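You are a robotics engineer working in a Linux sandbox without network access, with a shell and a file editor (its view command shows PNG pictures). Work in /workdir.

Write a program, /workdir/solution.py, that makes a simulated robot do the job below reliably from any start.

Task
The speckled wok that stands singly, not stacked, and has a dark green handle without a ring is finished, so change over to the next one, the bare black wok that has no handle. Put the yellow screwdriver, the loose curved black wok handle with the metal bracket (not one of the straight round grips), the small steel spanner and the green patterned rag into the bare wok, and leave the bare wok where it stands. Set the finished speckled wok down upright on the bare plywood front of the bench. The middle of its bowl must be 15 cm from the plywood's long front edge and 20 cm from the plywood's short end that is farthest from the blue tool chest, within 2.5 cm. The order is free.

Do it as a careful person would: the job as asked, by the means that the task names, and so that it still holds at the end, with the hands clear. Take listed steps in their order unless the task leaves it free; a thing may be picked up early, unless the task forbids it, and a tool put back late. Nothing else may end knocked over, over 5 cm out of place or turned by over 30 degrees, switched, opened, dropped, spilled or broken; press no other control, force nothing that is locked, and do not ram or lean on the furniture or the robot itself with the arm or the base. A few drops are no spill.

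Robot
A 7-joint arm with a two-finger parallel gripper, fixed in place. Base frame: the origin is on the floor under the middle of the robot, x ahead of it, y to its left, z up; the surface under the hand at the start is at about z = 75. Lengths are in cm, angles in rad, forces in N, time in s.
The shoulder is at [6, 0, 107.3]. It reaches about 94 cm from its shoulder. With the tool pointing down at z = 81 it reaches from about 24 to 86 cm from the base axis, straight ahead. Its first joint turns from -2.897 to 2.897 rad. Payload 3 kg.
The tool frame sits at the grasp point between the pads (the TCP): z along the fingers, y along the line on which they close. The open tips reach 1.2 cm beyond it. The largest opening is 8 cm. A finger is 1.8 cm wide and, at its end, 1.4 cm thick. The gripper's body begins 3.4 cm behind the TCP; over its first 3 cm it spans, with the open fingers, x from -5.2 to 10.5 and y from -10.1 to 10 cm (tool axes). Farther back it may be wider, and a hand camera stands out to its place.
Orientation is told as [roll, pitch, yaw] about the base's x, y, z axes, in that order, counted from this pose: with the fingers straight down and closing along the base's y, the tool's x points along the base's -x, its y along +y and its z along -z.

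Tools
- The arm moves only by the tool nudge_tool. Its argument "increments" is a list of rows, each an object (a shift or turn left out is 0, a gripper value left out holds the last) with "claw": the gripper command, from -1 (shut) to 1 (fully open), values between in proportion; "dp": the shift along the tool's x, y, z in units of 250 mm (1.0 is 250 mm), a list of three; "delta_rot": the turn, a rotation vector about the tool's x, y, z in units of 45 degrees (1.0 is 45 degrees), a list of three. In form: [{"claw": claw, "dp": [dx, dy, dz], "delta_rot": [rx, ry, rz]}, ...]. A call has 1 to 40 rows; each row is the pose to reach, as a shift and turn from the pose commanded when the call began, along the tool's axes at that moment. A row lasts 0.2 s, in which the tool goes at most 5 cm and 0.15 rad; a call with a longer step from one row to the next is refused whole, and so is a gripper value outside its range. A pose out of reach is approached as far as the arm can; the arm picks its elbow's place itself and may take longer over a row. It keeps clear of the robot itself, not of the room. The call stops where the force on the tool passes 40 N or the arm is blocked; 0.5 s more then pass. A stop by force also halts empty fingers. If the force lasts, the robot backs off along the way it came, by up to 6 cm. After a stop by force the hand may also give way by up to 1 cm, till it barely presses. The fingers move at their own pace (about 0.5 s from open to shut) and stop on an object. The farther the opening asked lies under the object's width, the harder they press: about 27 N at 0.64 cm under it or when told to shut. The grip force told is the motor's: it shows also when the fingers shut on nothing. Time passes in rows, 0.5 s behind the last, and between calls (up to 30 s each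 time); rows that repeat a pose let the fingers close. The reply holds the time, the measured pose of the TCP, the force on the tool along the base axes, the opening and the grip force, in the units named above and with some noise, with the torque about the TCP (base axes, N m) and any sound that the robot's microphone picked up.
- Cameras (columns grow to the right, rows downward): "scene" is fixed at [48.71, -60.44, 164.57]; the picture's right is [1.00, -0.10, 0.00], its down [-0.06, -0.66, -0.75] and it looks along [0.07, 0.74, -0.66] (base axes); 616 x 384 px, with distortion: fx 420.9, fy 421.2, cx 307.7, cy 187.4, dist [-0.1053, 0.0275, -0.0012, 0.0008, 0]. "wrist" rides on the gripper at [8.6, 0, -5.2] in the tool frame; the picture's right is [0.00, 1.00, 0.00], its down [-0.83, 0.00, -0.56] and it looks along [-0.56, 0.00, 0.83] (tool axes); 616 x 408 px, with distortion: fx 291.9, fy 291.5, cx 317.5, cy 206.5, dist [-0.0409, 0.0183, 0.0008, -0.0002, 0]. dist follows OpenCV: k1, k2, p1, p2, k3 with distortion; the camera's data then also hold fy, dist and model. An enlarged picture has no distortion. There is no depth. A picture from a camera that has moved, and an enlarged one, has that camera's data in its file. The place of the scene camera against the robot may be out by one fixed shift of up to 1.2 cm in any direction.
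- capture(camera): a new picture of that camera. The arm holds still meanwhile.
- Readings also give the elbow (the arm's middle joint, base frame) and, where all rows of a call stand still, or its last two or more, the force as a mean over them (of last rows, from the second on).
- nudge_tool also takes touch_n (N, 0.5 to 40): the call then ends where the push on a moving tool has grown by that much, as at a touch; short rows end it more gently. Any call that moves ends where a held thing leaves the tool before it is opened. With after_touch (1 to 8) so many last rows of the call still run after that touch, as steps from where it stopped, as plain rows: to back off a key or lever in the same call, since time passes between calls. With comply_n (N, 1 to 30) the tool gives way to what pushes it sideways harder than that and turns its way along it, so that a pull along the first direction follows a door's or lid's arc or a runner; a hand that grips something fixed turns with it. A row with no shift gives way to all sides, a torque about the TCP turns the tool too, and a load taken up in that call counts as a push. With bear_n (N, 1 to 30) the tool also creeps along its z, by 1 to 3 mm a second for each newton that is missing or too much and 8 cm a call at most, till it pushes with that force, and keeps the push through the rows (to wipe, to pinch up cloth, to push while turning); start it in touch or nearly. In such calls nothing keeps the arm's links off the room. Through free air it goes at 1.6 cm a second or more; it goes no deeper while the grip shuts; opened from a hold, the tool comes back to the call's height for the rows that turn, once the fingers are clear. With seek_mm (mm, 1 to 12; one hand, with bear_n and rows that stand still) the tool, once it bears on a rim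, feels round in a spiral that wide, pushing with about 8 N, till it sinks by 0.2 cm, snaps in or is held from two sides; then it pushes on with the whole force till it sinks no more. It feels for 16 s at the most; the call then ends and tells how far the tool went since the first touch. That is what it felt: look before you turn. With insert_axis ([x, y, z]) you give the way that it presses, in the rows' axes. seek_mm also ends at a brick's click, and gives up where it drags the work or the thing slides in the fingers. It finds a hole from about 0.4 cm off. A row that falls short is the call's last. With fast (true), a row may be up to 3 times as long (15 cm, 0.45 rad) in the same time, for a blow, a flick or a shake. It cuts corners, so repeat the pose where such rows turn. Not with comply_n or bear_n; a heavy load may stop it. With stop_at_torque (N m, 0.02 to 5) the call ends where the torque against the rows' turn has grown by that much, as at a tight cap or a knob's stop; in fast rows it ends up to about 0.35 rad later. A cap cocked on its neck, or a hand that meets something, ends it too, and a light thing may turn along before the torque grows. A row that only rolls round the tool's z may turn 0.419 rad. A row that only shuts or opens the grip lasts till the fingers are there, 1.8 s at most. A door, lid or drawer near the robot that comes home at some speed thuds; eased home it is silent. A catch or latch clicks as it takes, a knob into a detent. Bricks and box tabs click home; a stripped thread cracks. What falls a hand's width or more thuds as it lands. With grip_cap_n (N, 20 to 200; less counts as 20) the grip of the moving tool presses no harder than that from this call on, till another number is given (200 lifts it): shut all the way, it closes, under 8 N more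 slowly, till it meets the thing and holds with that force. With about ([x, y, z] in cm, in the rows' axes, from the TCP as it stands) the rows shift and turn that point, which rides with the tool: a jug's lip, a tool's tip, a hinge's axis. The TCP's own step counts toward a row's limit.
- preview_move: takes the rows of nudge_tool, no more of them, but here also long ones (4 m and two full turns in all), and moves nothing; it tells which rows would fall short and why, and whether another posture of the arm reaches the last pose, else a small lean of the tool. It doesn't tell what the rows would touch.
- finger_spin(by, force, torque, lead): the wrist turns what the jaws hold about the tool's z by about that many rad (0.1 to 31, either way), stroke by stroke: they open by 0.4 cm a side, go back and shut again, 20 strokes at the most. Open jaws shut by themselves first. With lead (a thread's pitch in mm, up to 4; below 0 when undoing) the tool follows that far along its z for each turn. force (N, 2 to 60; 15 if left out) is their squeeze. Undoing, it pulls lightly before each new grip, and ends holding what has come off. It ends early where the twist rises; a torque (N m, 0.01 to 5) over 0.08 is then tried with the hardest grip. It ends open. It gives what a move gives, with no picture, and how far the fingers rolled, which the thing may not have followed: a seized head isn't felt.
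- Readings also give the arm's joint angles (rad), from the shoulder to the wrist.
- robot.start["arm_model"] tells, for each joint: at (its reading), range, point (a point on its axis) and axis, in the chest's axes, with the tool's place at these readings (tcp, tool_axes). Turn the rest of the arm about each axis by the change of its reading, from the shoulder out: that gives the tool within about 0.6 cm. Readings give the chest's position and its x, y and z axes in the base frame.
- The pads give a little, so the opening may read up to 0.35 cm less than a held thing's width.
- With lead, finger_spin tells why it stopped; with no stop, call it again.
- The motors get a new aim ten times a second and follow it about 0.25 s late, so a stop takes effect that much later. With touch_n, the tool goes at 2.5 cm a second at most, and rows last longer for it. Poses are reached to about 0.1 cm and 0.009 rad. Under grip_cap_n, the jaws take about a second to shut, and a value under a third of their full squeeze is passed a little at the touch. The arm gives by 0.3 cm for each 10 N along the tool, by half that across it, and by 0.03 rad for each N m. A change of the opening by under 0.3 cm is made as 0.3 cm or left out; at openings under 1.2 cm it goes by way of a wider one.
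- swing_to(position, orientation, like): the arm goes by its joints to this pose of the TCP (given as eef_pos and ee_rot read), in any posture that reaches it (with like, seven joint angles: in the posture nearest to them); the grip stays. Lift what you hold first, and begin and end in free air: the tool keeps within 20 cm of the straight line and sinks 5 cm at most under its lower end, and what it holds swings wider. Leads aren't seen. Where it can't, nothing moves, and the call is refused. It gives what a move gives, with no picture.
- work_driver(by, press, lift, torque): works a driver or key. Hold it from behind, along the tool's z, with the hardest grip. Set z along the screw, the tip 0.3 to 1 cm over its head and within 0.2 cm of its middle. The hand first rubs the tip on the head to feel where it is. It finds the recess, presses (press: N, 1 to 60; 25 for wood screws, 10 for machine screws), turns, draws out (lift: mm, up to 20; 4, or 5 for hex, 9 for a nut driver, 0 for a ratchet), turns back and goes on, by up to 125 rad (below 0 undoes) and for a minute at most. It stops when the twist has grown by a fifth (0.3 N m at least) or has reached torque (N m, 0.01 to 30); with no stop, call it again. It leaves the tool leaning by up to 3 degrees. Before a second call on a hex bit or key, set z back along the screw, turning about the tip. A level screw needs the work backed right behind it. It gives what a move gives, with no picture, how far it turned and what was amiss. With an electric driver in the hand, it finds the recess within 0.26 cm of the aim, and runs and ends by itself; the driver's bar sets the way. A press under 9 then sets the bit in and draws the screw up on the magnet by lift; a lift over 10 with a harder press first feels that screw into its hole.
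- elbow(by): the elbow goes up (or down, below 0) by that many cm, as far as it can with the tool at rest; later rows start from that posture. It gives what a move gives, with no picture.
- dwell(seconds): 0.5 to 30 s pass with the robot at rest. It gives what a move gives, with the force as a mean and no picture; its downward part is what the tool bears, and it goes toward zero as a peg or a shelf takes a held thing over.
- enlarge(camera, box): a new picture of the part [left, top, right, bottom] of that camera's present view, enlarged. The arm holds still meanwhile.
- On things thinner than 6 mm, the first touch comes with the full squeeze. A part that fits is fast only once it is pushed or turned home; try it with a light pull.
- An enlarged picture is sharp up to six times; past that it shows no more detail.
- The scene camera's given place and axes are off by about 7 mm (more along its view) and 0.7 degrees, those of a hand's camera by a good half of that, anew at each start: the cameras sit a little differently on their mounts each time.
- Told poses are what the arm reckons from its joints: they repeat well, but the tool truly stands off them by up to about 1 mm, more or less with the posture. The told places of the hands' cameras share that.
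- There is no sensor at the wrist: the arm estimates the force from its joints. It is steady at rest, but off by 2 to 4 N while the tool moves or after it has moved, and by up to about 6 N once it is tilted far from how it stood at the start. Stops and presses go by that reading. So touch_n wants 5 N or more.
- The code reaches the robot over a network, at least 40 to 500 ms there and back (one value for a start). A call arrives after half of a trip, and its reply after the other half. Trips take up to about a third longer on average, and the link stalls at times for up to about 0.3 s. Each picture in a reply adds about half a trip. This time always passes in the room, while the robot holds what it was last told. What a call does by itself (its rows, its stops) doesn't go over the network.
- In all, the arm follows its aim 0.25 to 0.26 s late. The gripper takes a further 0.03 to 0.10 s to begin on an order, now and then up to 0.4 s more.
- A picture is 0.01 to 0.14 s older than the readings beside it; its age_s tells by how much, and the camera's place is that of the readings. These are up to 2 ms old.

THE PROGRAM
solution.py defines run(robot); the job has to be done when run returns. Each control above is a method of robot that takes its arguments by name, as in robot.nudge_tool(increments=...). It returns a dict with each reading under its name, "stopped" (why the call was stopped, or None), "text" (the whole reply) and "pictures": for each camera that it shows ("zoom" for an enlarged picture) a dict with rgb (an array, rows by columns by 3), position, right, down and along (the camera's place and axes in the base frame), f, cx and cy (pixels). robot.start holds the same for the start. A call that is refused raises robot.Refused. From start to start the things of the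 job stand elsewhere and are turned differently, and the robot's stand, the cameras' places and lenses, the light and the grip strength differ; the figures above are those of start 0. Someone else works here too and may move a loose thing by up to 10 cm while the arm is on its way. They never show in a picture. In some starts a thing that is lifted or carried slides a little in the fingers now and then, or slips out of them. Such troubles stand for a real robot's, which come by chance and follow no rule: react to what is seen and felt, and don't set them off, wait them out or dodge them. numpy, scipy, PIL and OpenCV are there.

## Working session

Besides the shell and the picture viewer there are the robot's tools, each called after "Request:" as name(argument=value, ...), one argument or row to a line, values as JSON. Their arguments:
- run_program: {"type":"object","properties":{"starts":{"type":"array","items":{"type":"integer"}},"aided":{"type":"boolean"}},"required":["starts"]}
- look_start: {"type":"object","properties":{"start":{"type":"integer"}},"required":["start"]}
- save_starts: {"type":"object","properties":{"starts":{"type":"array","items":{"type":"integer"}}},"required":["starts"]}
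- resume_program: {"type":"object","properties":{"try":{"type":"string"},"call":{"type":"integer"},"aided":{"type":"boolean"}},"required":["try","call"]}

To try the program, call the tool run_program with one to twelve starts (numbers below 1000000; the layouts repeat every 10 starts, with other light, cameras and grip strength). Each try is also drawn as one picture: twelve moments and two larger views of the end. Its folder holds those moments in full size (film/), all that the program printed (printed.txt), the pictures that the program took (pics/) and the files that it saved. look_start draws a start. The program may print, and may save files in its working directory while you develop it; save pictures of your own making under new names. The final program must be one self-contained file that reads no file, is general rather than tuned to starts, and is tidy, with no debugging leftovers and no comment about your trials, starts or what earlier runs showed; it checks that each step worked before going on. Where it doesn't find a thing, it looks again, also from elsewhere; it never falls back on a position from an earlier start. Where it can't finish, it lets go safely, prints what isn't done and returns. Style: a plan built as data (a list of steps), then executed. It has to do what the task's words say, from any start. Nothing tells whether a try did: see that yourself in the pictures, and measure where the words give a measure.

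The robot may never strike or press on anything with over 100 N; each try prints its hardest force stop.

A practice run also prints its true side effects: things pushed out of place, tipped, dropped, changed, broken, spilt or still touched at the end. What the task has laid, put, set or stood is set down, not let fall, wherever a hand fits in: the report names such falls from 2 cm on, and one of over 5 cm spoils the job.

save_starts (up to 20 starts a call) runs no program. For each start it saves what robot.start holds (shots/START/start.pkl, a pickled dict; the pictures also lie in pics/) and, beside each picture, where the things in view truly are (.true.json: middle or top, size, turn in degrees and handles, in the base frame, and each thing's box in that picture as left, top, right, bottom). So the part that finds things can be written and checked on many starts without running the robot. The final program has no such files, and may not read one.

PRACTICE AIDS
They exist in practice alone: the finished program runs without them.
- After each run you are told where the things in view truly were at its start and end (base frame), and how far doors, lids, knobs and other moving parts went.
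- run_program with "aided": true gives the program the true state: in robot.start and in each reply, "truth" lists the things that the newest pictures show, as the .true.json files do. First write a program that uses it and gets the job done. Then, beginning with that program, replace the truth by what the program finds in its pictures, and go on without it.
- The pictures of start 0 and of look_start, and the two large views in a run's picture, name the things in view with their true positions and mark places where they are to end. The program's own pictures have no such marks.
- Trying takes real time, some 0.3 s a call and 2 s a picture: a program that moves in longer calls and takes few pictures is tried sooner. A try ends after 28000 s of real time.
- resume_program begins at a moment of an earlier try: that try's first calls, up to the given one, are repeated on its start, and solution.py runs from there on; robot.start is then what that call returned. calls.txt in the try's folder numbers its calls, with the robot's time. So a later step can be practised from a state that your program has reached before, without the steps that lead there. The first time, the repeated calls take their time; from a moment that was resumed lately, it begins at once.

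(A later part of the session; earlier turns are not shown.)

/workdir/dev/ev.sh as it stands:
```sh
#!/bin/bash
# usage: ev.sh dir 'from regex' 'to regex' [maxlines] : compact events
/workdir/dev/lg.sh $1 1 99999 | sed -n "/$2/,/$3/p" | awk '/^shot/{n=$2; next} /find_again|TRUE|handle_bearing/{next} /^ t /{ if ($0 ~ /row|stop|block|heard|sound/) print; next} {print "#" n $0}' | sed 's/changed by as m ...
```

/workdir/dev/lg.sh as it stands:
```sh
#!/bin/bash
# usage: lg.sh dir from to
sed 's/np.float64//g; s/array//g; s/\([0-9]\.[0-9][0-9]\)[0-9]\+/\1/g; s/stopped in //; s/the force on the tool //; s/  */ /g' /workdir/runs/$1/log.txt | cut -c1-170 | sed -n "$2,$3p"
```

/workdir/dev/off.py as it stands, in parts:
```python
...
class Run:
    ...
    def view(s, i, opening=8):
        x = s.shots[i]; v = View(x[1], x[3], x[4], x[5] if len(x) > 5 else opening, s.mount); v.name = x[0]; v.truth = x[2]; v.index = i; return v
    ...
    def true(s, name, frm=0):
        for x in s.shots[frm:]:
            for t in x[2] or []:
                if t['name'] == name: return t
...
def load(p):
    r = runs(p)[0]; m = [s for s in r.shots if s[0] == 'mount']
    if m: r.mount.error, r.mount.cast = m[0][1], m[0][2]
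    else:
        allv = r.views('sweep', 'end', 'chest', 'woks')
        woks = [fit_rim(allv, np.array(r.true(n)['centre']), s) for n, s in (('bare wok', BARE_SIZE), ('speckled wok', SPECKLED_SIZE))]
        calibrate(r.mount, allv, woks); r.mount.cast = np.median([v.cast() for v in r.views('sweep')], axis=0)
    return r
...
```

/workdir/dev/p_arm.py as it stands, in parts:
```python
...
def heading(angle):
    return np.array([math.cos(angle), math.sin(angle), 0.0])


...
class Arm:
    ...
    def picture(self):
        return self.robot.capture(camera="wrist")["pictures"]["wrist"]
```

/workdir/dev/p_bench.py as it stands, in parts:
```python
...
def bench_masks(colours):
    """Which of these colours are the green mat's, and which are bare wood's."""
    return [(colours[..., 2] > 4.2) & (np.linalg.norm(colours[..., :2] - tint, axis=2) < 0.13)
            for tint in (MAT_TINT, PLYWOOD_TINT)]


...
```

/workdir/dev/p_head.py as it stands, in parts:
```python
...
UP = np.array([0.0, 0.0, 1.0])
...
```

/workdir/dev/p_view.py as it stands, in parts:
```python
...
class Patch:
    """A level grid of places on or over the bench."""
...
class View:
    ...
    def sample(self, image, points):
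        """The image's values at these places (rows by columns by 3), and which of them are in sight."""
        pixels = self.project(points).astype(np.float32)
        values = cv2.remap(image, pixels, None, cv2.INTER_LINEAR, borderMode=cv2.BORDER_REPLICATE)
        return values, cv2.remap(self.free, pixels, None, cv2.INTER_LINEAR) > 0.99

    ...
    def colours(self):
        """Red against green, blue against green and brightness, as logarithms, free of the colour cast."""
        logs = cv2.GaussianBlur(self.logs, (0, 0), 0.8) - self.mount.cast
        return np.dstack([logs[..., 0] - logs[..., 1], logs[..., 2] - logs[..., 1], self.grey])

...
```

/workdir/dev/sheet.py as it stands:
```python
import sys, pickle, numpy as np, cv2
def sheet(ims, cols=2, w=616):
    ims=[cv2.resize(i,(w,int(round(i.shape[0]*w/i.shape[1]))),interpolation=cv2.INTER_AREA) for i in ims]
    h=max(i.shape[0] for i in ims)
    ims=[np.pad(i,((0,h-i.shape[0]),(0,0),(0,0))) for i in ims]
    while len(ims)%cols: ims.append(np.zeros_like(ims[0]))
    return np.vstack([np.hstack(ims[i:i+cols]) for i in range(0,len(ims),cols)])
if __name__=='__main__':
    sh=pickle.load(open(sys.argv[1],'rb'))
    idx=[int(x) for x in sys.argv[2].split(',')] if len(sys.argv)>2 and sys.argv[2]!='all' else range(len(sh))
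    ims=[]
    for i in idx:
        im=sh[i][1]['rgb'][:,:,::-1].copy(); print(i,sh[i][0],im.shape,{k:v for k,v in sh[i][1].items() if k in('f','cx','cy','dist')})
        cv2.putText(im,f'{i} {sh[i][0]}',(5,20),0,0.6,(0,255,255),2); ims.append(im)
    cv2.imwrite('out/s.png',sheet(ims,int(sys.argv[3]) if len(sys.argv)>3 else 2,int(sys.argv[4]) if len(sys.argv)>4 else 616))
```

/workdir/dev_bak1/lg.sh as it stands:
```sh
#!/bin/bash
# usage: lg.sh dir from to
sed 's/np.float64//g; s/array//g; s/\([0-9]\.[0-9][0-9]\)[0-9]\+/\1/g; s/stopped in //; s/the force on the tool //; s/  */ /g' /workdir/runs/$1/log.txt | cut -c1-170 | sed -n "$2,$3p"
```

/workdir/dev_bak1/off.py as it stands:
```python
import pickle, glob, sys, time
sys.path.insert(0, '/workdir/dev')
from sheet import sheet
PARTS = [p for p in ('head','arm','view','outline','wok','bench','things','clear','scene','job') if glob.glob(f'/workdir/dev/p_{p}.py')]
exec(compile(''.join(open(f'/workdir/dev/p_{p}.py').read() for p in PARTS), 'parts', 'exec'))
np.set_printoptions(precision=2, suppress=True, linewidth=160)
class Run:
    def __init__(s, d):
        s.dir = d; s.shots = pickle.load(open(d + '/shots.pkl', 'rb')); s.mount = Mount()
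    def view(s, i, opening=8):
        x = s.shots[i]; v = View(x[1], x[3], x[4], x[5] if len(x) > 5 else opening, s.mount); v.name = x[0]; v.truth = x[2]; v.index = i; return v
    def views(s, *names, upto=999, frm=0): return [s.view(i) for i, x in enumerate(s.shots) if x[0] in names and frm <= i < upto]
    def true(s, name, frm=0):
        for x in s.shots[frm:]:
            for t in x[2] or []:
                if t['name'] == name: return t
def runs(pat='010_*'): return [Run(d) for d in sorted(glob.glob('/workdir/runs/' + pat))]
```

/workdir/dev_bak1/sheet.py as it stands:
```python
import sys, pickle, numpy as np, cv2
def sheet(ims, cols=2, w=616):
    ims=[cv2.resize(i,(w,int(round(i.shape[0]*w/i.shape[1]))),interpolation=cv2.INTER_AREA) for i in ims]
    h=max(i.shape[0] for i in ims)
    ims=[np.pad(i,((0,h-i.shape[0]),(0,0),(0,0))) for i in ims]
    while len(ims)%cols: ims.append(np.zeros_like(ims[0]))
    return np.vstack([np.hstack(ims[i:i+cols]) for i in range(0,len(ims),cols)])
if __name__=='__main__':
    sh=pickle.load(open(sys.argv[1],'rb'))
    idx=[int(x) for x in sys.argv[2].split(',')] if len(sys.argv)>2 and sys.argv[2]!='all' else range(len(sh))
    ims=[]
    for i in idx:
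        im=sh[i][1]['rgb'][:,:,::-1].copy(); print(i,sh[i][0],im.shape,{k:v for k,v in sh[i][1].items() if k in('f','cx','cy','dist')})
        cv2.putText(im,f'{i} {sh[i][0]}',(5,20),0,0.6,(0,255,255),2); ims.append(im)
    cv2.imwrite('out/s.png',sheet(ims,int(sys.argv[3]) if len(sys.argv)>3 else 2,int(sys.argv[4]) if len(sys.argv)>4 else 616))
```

```bash
cd /workdir; dev/ev.sh 017_start22 'done: put the loose' 'failed: put the rag' 22 | grep -v 'find rag' | cut -c1-110; cat > dev/t_c1.py <<'EOF'
exec(open('dev/off.py').read())
ims=[]
for pat in sys.argv[1:]:
    r=load(pat); S=r.shots; m=[i for i,s in enumerate(S) if s[0]=='mount'][0]
    log=open(r.dir+'/log.txt').read().split('\n'); k=[i for i,l in enumerate(log) if 'rag: DROPPED' in l][0]
    idx=[int(l.split()[1]) for l in log[k:] if l.startswith('shot')][:2]
    vs=[r.view(i) for i in list(range(m))+idx]
    p=r.true('plywood bench front top'); yaw=math.radians(p['yaw'])
    patch=Patch(np.array(p['centre'])-8*heading(yaw)+25*heading(yaw+math.pi/2),(26,24),0.25,yaw)
    gs=[(v,np.any(bench_masks(v.colours()),axis=0).astype(np.float32)) for v in vs]
    H=np.full(patch.shape,12.0)
    for z in np.arange(11.5,0,-0.5):
        free=np.zeros(patch.shape,bool)
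        for v,b in gs:
            val,seen=v.sample(b,patch.points+(75+z)*UP); free|=seen&(val>0.9)
        H[free&(H<=z+0.51)]=z
    im=cv2.applyColorMap((H/12*255).astype(np.uint8),cv2.COLORMAP_JET)
    rgb=vs[-1].sample(vs[-1].picture['rgb'],patch.points+78*UP)[0][...,::-1]
    rgb2=vs[-2].sample(vs[-2].picture['rgb'],patch.points+76*UP)[0][...,::-1]
    ims.append(cv2.resize(np.hstack([im,rgb,rgb2])[::-1],None,fx=2,fy=2))
cv2.imwrite('out/s.png',np.vstack(ims))
EOF
python3 dev/t_c1.py 017_start22 017_start23
```

```text
### done: put the loose handle into the bare wok
#72 grasp [ 49.97 -46.06 76.2 ] along 0.0 skew -3.14 pitch 0.0 gap 2.0
 t 722.7 [ 49.97 -46.09 76.25] [-0.86 0. -0. ] row 12: passed its limit at 40 N (the F [-1.1, -0.5, -0.4] o 7.
#73## rag: DROPPED at 0.08
#74 MOVED patterned rag [50.1, -46.2, 75.2] [46.0, -46.8, 75.6] None
#75 grasp [ 45.84 -46.67 76.8 ] along 0.0 skew 0.0 pitch 0.0 gap 2.0
 t 759.0 [ 45.79 -46.68 80.75] [2.25 0. 0. ] row 12: changed by as much as was ask F [-1.3, 1.4, 0.1] o 7.5 0.
 t 762.0 [ 45.8 -46.68 80.74] [2.25 0. 0. ] row 5: touch F [-0.6, -0.3, -0.2] o 7.5 0.1 
#76## rag: the hand met something on its way down
#78 grasp [ 44.8 -45.59 76.8 ] along 1.5 skew 0.0 pitch 0.0 gap 2.0
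 t 788.2 [ 44.78 -45.61 80.73] [2.26 0. 0. ] row 11: changed by as much as was ask F [-1.2, 2.3, 0.3] o 7.5 0.
 t 791.2 [ 44.86 -45.61 80.77] [ 2.27 -0. -0. ] row 4: touch F [-1.3, 0.2, -2.2] o 7.5 0.2 
#79## rag: the hand met something on its way down
#81 grasp [ 47.63 -49.07 76.8 ] along -3.0 skew -3.14 pitch 0.0 gap 1.5Traceback (most recent call last):
  File "/workdir/dev/t_c1.py", line 8, in <module>
    p=r.true('plywood bench front top'); yaw=math.radians(p['yaw'])
  File "<string>", line 15, in true
ValueError: The truth value of an array with more than one element is ambiguous. Use a.any() or a.all()
```

View /workdir/out/s.png

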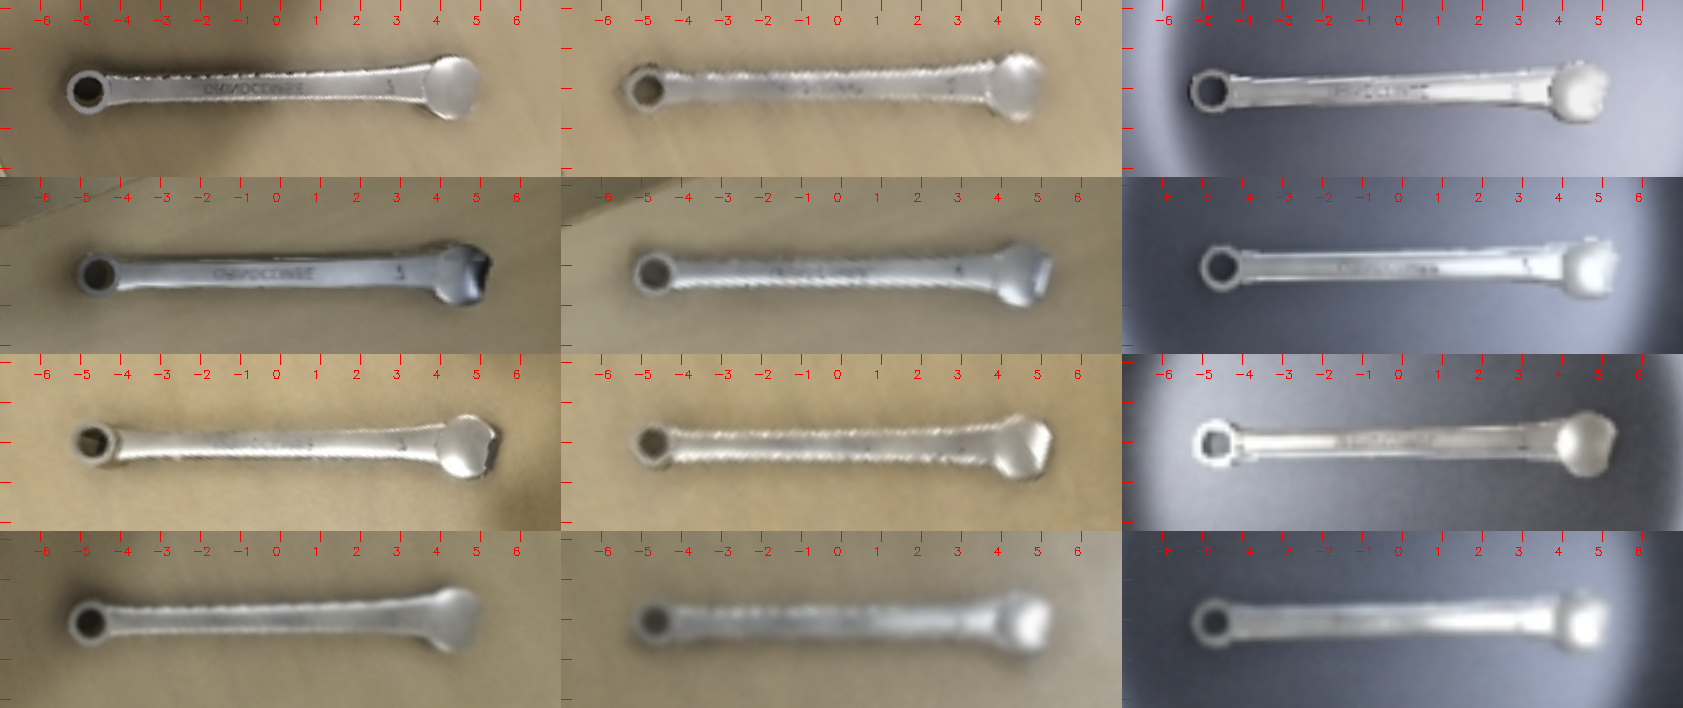

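```bash
cd /workdir; sed -i "s/            for t in x\[2\] or \[\]:/            for t in (x[2] if x[0] != 'mount' else None) or []:/" dev/off.py; sed -i "s/p=r.true('plywood bench front top'); yaw=math.radians(p\['yaw'\])/p=r.true('bare wok'); yaw=math.radians(p['yaw'])/" dev/t_c1.py; python3 dev/t_c1.py 017_start22 017_start23 && echo ok
```

```text
ok
```

View /workdir/out/s.png

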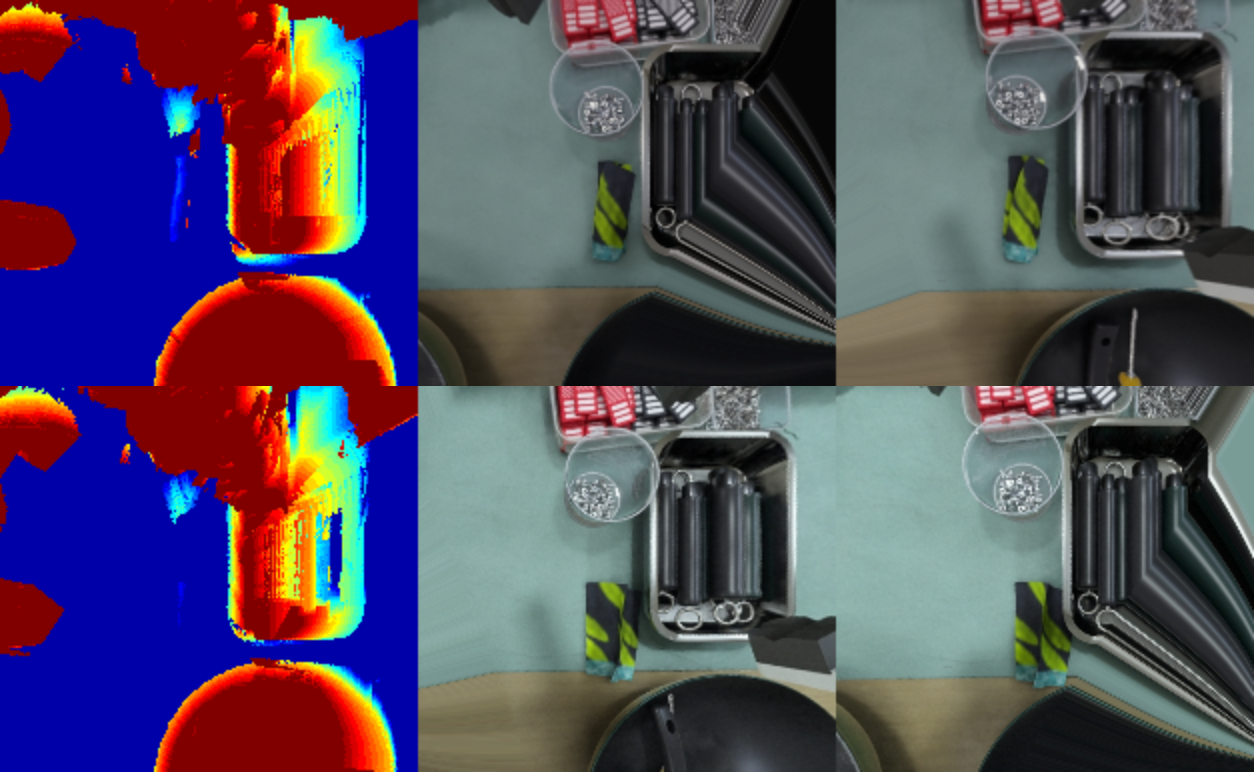

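```bash
cd /workdir; dev/lg.sh 017_start23 1 9999 | sed -n '/spanner: DROPPED/,/done: put the spanner/p' | grep -v 'find_again\|^shot' | cut -c1-150 | sed -n '4,42p' | grep -v ' 9[0-9]\.[0-9]* *\]'; echo; dev/lg.sh 017_start22 1 9999 | sed -n '/screwdriver: DROPPED/,/done: put the screw/p' | grep -v 'find_again\|^shot' | cut -c1-150 | grep -v ' 9[0-9]\.[0-9]* *\]' | tail -16
```

```text
 MOVED spanner [46.0, 3.9, 75.2] [43.5, -17.4, 75.5] 168.0
 find spanner [ 43.63 -17.4 75.35] yaw 2.93 score 0.49 2.7s
 grasp [ 41.19 -16.87 76.56] along 2.5 skew 2.34 pitch 0.25 gap 0.5
 t 93.5 [ 41.12 -16.89 86.04] [-1.02 0.25 0. ] F [1.7, 0.0, 1.1] o 4.49 0.0 
 find spanner [ 43.31 -17.08 75.35] yaw 2.92 score 0.46 1.0s
 t 95.7 [ 41.23 -16.83 84.54] [-1.01 0.25 0. ] F [0.0, 0.6, 0.3] o 4.49 0.0 
 t 99.8 [ 41.17 -16.94 78.05] [-1.01 0.25 0. ] F [2.3, 0.3, 0.5] o 4.49 0.1 
 t 102.0 [ 41.13 -16.84 76.8 ] [-1.01 0.25 0. ] row 8: changed by as much as was aske F [1.3, -1.2, 0.5] o 4.49 0.0 
 t 103.0 [ 41.19 -16.84 76.91] [-1.01 0.26 -0. ] F [1.1, -1.5, -0.3] o 4.49 0.1 
 t 105.0 [ 41.18 -16.89 77.08] [-1.01 0.26 -0. ] F [-0.3, -1.7, 5.3] o 0.0 34.1 
## spanner: the fingers did not get it
 t 107.3 [ 41.17 -16.88 77.11] [-1.01 0.26 -0. ] F [1.0, -2.0, -0.9] o 4.49 0.0 
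 t 108.8 [ 41.55 -17.49 79.77] [-1.01 0.26 -0. ] F [0.7, 0.4, -2.2] o 4.49 0.0 
 MOVED spanner [43.5, -17.4, 75.5] [43.3, -18.1, 75.5] 161.0
 find spanner [ 43.47 -18.2 75.35] yaw 2.80 score 0.46 2.4s
 grasp [ 45.82 -19.04 76.44] along -2.5 skew -2.34 pitch 0.0 gap 0.5
 t 125.8 [ 42.91 -20.45 86. ] [ 0.45 -0. -0. ] F [1.8, -0.5, -0.1] o 4.49 0.0 
 find spanner [ 42.83 -18.2 75.35] yaw 2.79 score 0.38 1.7s
 t 128.9 [ 45.81 -19.1 84.44] [ 0.46 0. -0. ] F [-0.5, -1.2, 2.0] o 4.49 0.1 
 t 133.0 [ 45.84 -19.05 77.97] [0.46 0. 0. ] F [0.0, -0.4, 2.1] o 4.49 0.1 
 t 135.3 [ 45.83 -18.99 76.62] [0.45 0. 0. ] row 8: changed by as much as was aske F [0.1, 0.8, 3.7] o 4.49 0.1 
 t 136.2 [ 45.85 -18.97 76.71] [ 0.46 -0. -0.01] F [1.8, 0.1, 0.4] o 4.49 0.2 
 t 138.2 [ 45.84 -18.98 76.71] [ 0.46 -0. -0.01] F [1.7, 0.3, 0.5] o 0.7 44.2 
 t 140.7 [ 45.78 -19.06 89.98] [0.46 0. 0. ] F [1.1, 0.0, -0.6] o 0.7 43.9 
 t 142.4 [ 43.64 -20.6 89.99] [-0. -0. 0.] F [0.4, 0.5, 0.2] o 0.7 44.2 
 MOVED spanner [43.3, -18.1, 75.5] [40.4, -20.6, 88.9] -179.0
 t 150.0 [ 43.26 -20.57 79.62] [-0. 0. -0.] F [0.8, 1.7, 0.1] o 0.7 43.5 

 t 240.6 [ 32.35 -36.78 101.14] [-2.08 0.15 -0. ] F [-2.1, 0.7, 0.8] o 8.0 0.0 
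 find screwdriver [ 30.5 -33.33 78.6 ] yaw 0.34 score 0.92 0.4s
 grasp [ 25.78 -34.98 78.1 ] along -5.0 skew 0.3 pitch 0.0 gap 1.0
 t 249.1 [ 25.74 -34.99 85.99] [ 0.64 -0. 0. ] F [-0.7, 1.2, -0.8] o 5.0 0.1 
 find screwdriver [ 31.2 -32.72 78.6 ] yaw 0.40 score 1.00 0.0s
 t 250.5 [ 25.8 -34.97 84.46] [0.64 0. 0. ] F [-1.8, -0.6, -1.0] o 5.0 0.2 
 t 253.5 [ 25.81 -34.99 80.37] [0.64 0. 0. ] F [-1.1, -1.2, 0.4] o 5.0 0.1 
 t 256.2 [ 25.74 -34.98 78.14] [ 0.63 -0. -0.01] F [-1.1, -0.5, 0.7] o 5.0 0.1 
 t 258.2 [ 25.74 -34.98 78.13] [ 0.63 -0. -0.01] F [-0.9, -0.2, 0.9] o 2.08 25.6 
 t 264.4 [ 18.91 -37.29 89.95] [-0.78 0. 0. ] F [0.7, -0.9, -0.3] o 2.08 26.6 
 t 270.2 [ 18.99 -37.36 81.26] [-0.78 0. -0. ] F [-0.5, 0.7, 0.7] o 2.08 26.2 
 t 274.0 [ 18.99 -37.4 78.05] [-0.78 0. -0. ] row 15: changed by as much as was ask F [1.0, 1.3, 4.3] o 2.08 26.1 
 t 275.6 [ 18.99 -37.4 78.05] [-0.78 0. -0. ] F [-0.3, -0.5, -0.3] o 3.69 0.1 ['heard: thud']
 t 277.2 [ 19. -37.42 81.06] [-0.78 0. -0. ] F [0.7, -0.1, -0.9] o 3.69 0.1 
 find screwdriver [ 22.22 -40.17 77.2 ] yaw -0.78 score 1.00 0.0s
## done: put the screwdriver into the bare wok
```

```bash
cd /workdir; dev/lg.sh 017_start23 1 9999 | sed -n '/^ t 150.0/,/done: put the spanner/p' | grep -v 'find_again' | cut -c1-150; grep 'MOVED spanner' runs/017_start23/log.txt | tail -4;  dev/lg.sh 017_start23 1 9999 | sed -n '/screwdriver: DROPPED/,/done: put the screw/p' | grep 'grasp\| o [0-3]\.' | cut -c1-140 | head -8; dev/lg.sh 017_start23 1 9999 | sed -n '/handle: DROPPED/,/done: put the loose/p' | grep 'grasp\|row\|thud\|##\|find loose' | cut -c1-140 | head -14
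```

```text
 t 150.0 [ 43.26 -20.57 79.62] [-0. 0. -0.] F [0.8, 1.7, 0.1] o 0.7 43.5 
 t 153.6 [ 43.18 -20.58 76.74] [0. 0. 0.] row 14: changed by as much as was ask F [-0.5, 1.0, 2.0] o 0.7 43.9 
 t 155.1 [ 43.18 -20.58 76.74] [0. 0. 0.] F [-0.7, 0.9, 1.4] o 2.3 0.0 
 t 156.6 [ 43.18 -20.47 79.7 ] [0. 0. 0.] F [-0.6, 0.2, -0.9] o 2.3 0.1 
 t 158.1 [ 43.19 -20.51 90.71] [0. 0. 0.] F [-1.5, 0.7, -0.5] o 2.3 0.1 
 t 159.4 [ 43.16 -20.53 98. ] [0. 0. 0.] F [-0.5, 0.5, -1.1] o 2.3 0.0 
 t 160.9 [ 43.17 -20.53 98. ] [0. 0. 0.] F [-0.4, 0.8, -1.1] o 8.0 0.0 
 t 162.2 [ 42.23 -21.06 98.02] [0.01 0.25 0. ] F [0.0, 0.2, 1.3] o 8.0 0.0 
shot 21 run execute put_in lies_in_wok
 find spanner [ 39.82 -20.41 75.6 ] yaw -3.13 score 0.45 1.8s
## done: put the spanner into the bare wok
   MOVED spanner [46.0, 3.9, 75.2] [43.5, -17.4, 75.5] 168.0
   MOVED spanner [43.5, -17.4, 75.5] [43.3, -18.1, 75.5] 161.0
   MOVED spanner [43.3, -18.1, 75.5] [40.4, -20.6, 88.9] -179.0
   MOVED spanner [39.6, -20.5, 75.7] [40.7, -19.2, 75.6] 164.0
 t 208.0 [ 51.11 -12.67 98.02] [1.67 0. 0.01] F [-0.8, 0.2, -2.0] o 0.0 34.1 
 grasp [ 44.87 -12.04 80.61] along -2.5 skew -0.3 pitch 0.0 gap 0.77
 t 245.5 [ 44.87 -12.06 80.73] [ 0.21 0. -0.01] F [-1.1, -3.1, 7.1] o 2.07 43.8 
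 t 247.6 [ 44.83 -11.96 89.82] [0.22 0.01 0. ] F [0.3, -1.2, 0.0] o 2.07 44.0 
 t 249.5 [ 41.06 -23.06 89.96] [-0. -0. 0.] F [0.3, 0.7, -1.4] o 2.07 43.8 
 t 255.2 [ 40.88 -22.84 81.19] [-0. -0. 0.] F [-0.1, 1.0, 0.2] o 2.07 43.5 
 t 257.3 [ 40.96 -22.83 80.34] [-0. 0. -0.] row 7: changed by as much as was aske F [0.5, -0.6, 0.7] o 2.07 43.9 
 t 258.6 [ 40.88 -22.89 81.2 ] [ 0.01 -0. 0.01] F [0.3, 0.8, -0.8] o 2.07 43.4 
## loose handle: DROPPED at 0.81
 find loose handle [ 50.31 -16.8 78.09] yaw 2.78 score 0.56 10.7s
 find loose handle [ 69.04 -17.88 78.07] yaw 3.05 score 0.49 13.2s
 find loose handle [ 74.85 -23.57 80.33] yaw -0.01 score 0.55 5.3s
 find loose handle [ 73.67 -24.85 74.08] yaw -0.01 score 0.50 9.4s
 find loose handle [ 75.2 -17.74 81.77] yaw -3.12 score 0.66 9.5s
 find loose handle [ 72.42 -17.43 79.79] yaw -0.13 score 0.60 5.7s
 find loose handle [ 73.37 -17.62 77.62] yaw 0.03 score 0.60 5.7s
 find loose handle [ 74.1 -24.9 78.8] yaw -0.07 score 0.52 7.2s
 find loose handle [47.79 11.57 77.03] yaw -1.97 score 0.40 10.7s
 find loose handle [ 50.68 -17.56 79.38] yaw 2.80 score 0.56 10.9s
 find loose handle [ 50.28 -18.22 79.93] yaw 2.85 score 0.52 12.3s
 find loose handle [ 50.02 -17.99 81.54] yaw 2.74 score 0.67 15.5s
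 grasp [ 53.5 -19.39 82.64] along -3.8 skew -3.14 pitch 0.0 gap 2.0
```

```bash
cd /workdir; for r in 22 25 23; do echo == $r; grep 'MOVED spanner\|MOVED screwdriver\|DROPPED\|MOVED patterned\|MOVED speck' runs/017_start$r/log.txt | cut -c1-100 | head -17; done; tail -3 runs/017_start23/printed.txt
```

```text
== 22
## spanner: DROPPED at 0.63
   MOVED spanner [46.0, -15.9, 75.2] [24.4, -34.8, 75.5] -34.0
   MOVED spanner [24.4, -34.8, 75.5] [24.0, -35.5, 75.5] -45.0
   MOVED spanner [24.0, -35.5, 75.5] [21.8, -36.8, 88.8] -44.0
## screwdriver: DROPPED at 0.79
   MOVED screwdriver [68.5, -36.4, 77.3] [30.1, -33.6, 80.4] 89.0
   MOVED screwdriver [30.1, -33.6, 80.4] [22.3, -40.5, 92.3] 20.0
   MOVED speckled wok [66.1, -38.1, 79.4] [61.8, -28.7, 79.4] -117.0
## speckled wok: DROPPED at 0.24
   MOVED speckled wok [61.8, -28.7, 79.4] [57.5, -23.8, 79.4] -122.0
   MOVED speckled wok [57.5, -23.8, 79.4] [50.5, -8.6, 79.4] -122.0
## loose handle: DROPPED at 0.05
## rag: DROPPED at 0.08
   MOVED patterned rag [50.1, -46.2, 75.2] [46.0, -46.8, 75.6] None
== 25
## spanner: DROPPED at 0.51
   MOVED spanner [24.9, 50.9, 75.2] [37.0, 34.4, 75.2] -17.0
   MOVED spanner [37.0, 34.4, 75.2] [49.0, 19.9, 87.0] 46.0
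## screwdriver: DROPPED at 0.60
   MOVED screwdriver [46.9, 65.0, 77.3] [25.6, 46.3, 76.1] 56.0
   MOVED screwdriver [25.6, 46.3, 76.1] [51.3, 18.3, 89.8] -44.0
   MOVED speckled wok [48.7, 62.6, 79.4] [39.4, 58.4, 79.4] -27.0
## speckled wok: DROPPED at 0.35
   MOVED speckled wok [39.4, 58.4, 79.4] [32.7, 52.6, 79.4] -33.0
   MOVED speckled wok [32.7, 52.6, 79.4] [19.4, 47.1, 79.4] -33.0
## loose handle: DROPPED at 0.23
## rag: DROPPED at 0.82
   MOVED patterned rag [56.7, 46.6, 75.2] [53.8, 20.9, 78.9] None
   MOVED patterned rag [53.8, 20.9, 78.9] [49.8, 16.9, 86.9] None
== 23
## spanner: DROPPED at 0.62
   MOVED spanner [46.0, 3.9, 75.2] [43.5, -17.4, 75.5] 168.0
   MOVED spanner [43.5, -17.4, 75.5] [43.3, -18.1, 75.5] 161.0
   MOVED spanner [43.3, -18.1, 75.5] [40.4, -20.6, 88.9] -179.0
## screwdriver: DROPPED at 0.72
   MOVED screwdriver [74.2, 12.7, 77.3] [46.2, -10.8, 80.8] -106.0
   MOVED screwdriver [46.2, -10.8, 80.8] [42.9, -23.0, 89.9] -116.0
   MOVED screwdriver [42.9, -23.0, 89.9] [44.1, -21.7, 77.0] -90.0
   MOVED speckled wok [73.7, 9.8, 79.4] [63.9, 13.3, 79.4] -72.0
## speckled wok: DROPPED at 0.91
   MOVED speckled wok [63.9, 13.3, 79.4] [46.9, 20.4, 79.4] -57.0
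   MOVED speckled wok [46.9, 20.4, 79.4] [42.3, 18.7, 79.4] -54.0
## loose handle: DROPPED at 0.81
   MOVED screwdriver [43.8, -21.7, 77.0] [44.1, -18.7, 88.7] -95.0
   MOVED spanner [39.6, -20.5, 75.7] [40.7, -19.2, 75.6] 164.0
   MOVED screwdriver [44.1, -18.7, 88.7] [43.5, -19.5, 77.0] -88.0
## rag: DROPPED at 0.29
rag: the hand met something on its way down
failed: put the rag into the bare wok: the hand met something on its way down
NOT DONE: put the rag into the bare wok
```

```bash
cd /workdir; for r in 23 21; do awk '/handle: DROPPED/{f=1} f&&/^shot|TRUE|grasp/{print}' runs/017_start$r/log.txt | head -4 | cut -c1-120; done; python3 - <<'EOF'
exec(open('dev/off.py').read())
ims=[]
for r in ('23','21'):
    R=load('017_start'+r); log=open(R.dir+'/log.txt').read().split('\n'); k=[i for i,l in enumerate(log) if 'handle: DROPPED' in l][0]
    idx=[int(l.split()[1]) for l in log[k:] if l.startswith('shot')][:2]
    ims+=[R.shots[i][1]['rgb'][...,::-1] for i in idx]
cv2.imwrite('out/s.png',sheet(ims,2,560))
EOF
```

```text
shot 48 locate sight look_twice look
   TRUE [51.0, -17.5, 80.5] [[51.0, -18.3, 82.2]] 163.0 29
shot 49 locate sight look_twice look
   TRUE [51.0, -17.5, 80.5] [[51.0, -18.3, 82.2]] 163.0 29
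shot 87 locate sight look_twice look
   TRUE [51.2, 42.8, 77.3] [[52.0, 43.4, 75.8]] -142.0 167
shot 88 locate sight look_twice look
   TRUE [51.2, 42.8, 77.3] [[52.0, 43.4, 75.8]] -142.0 167
```

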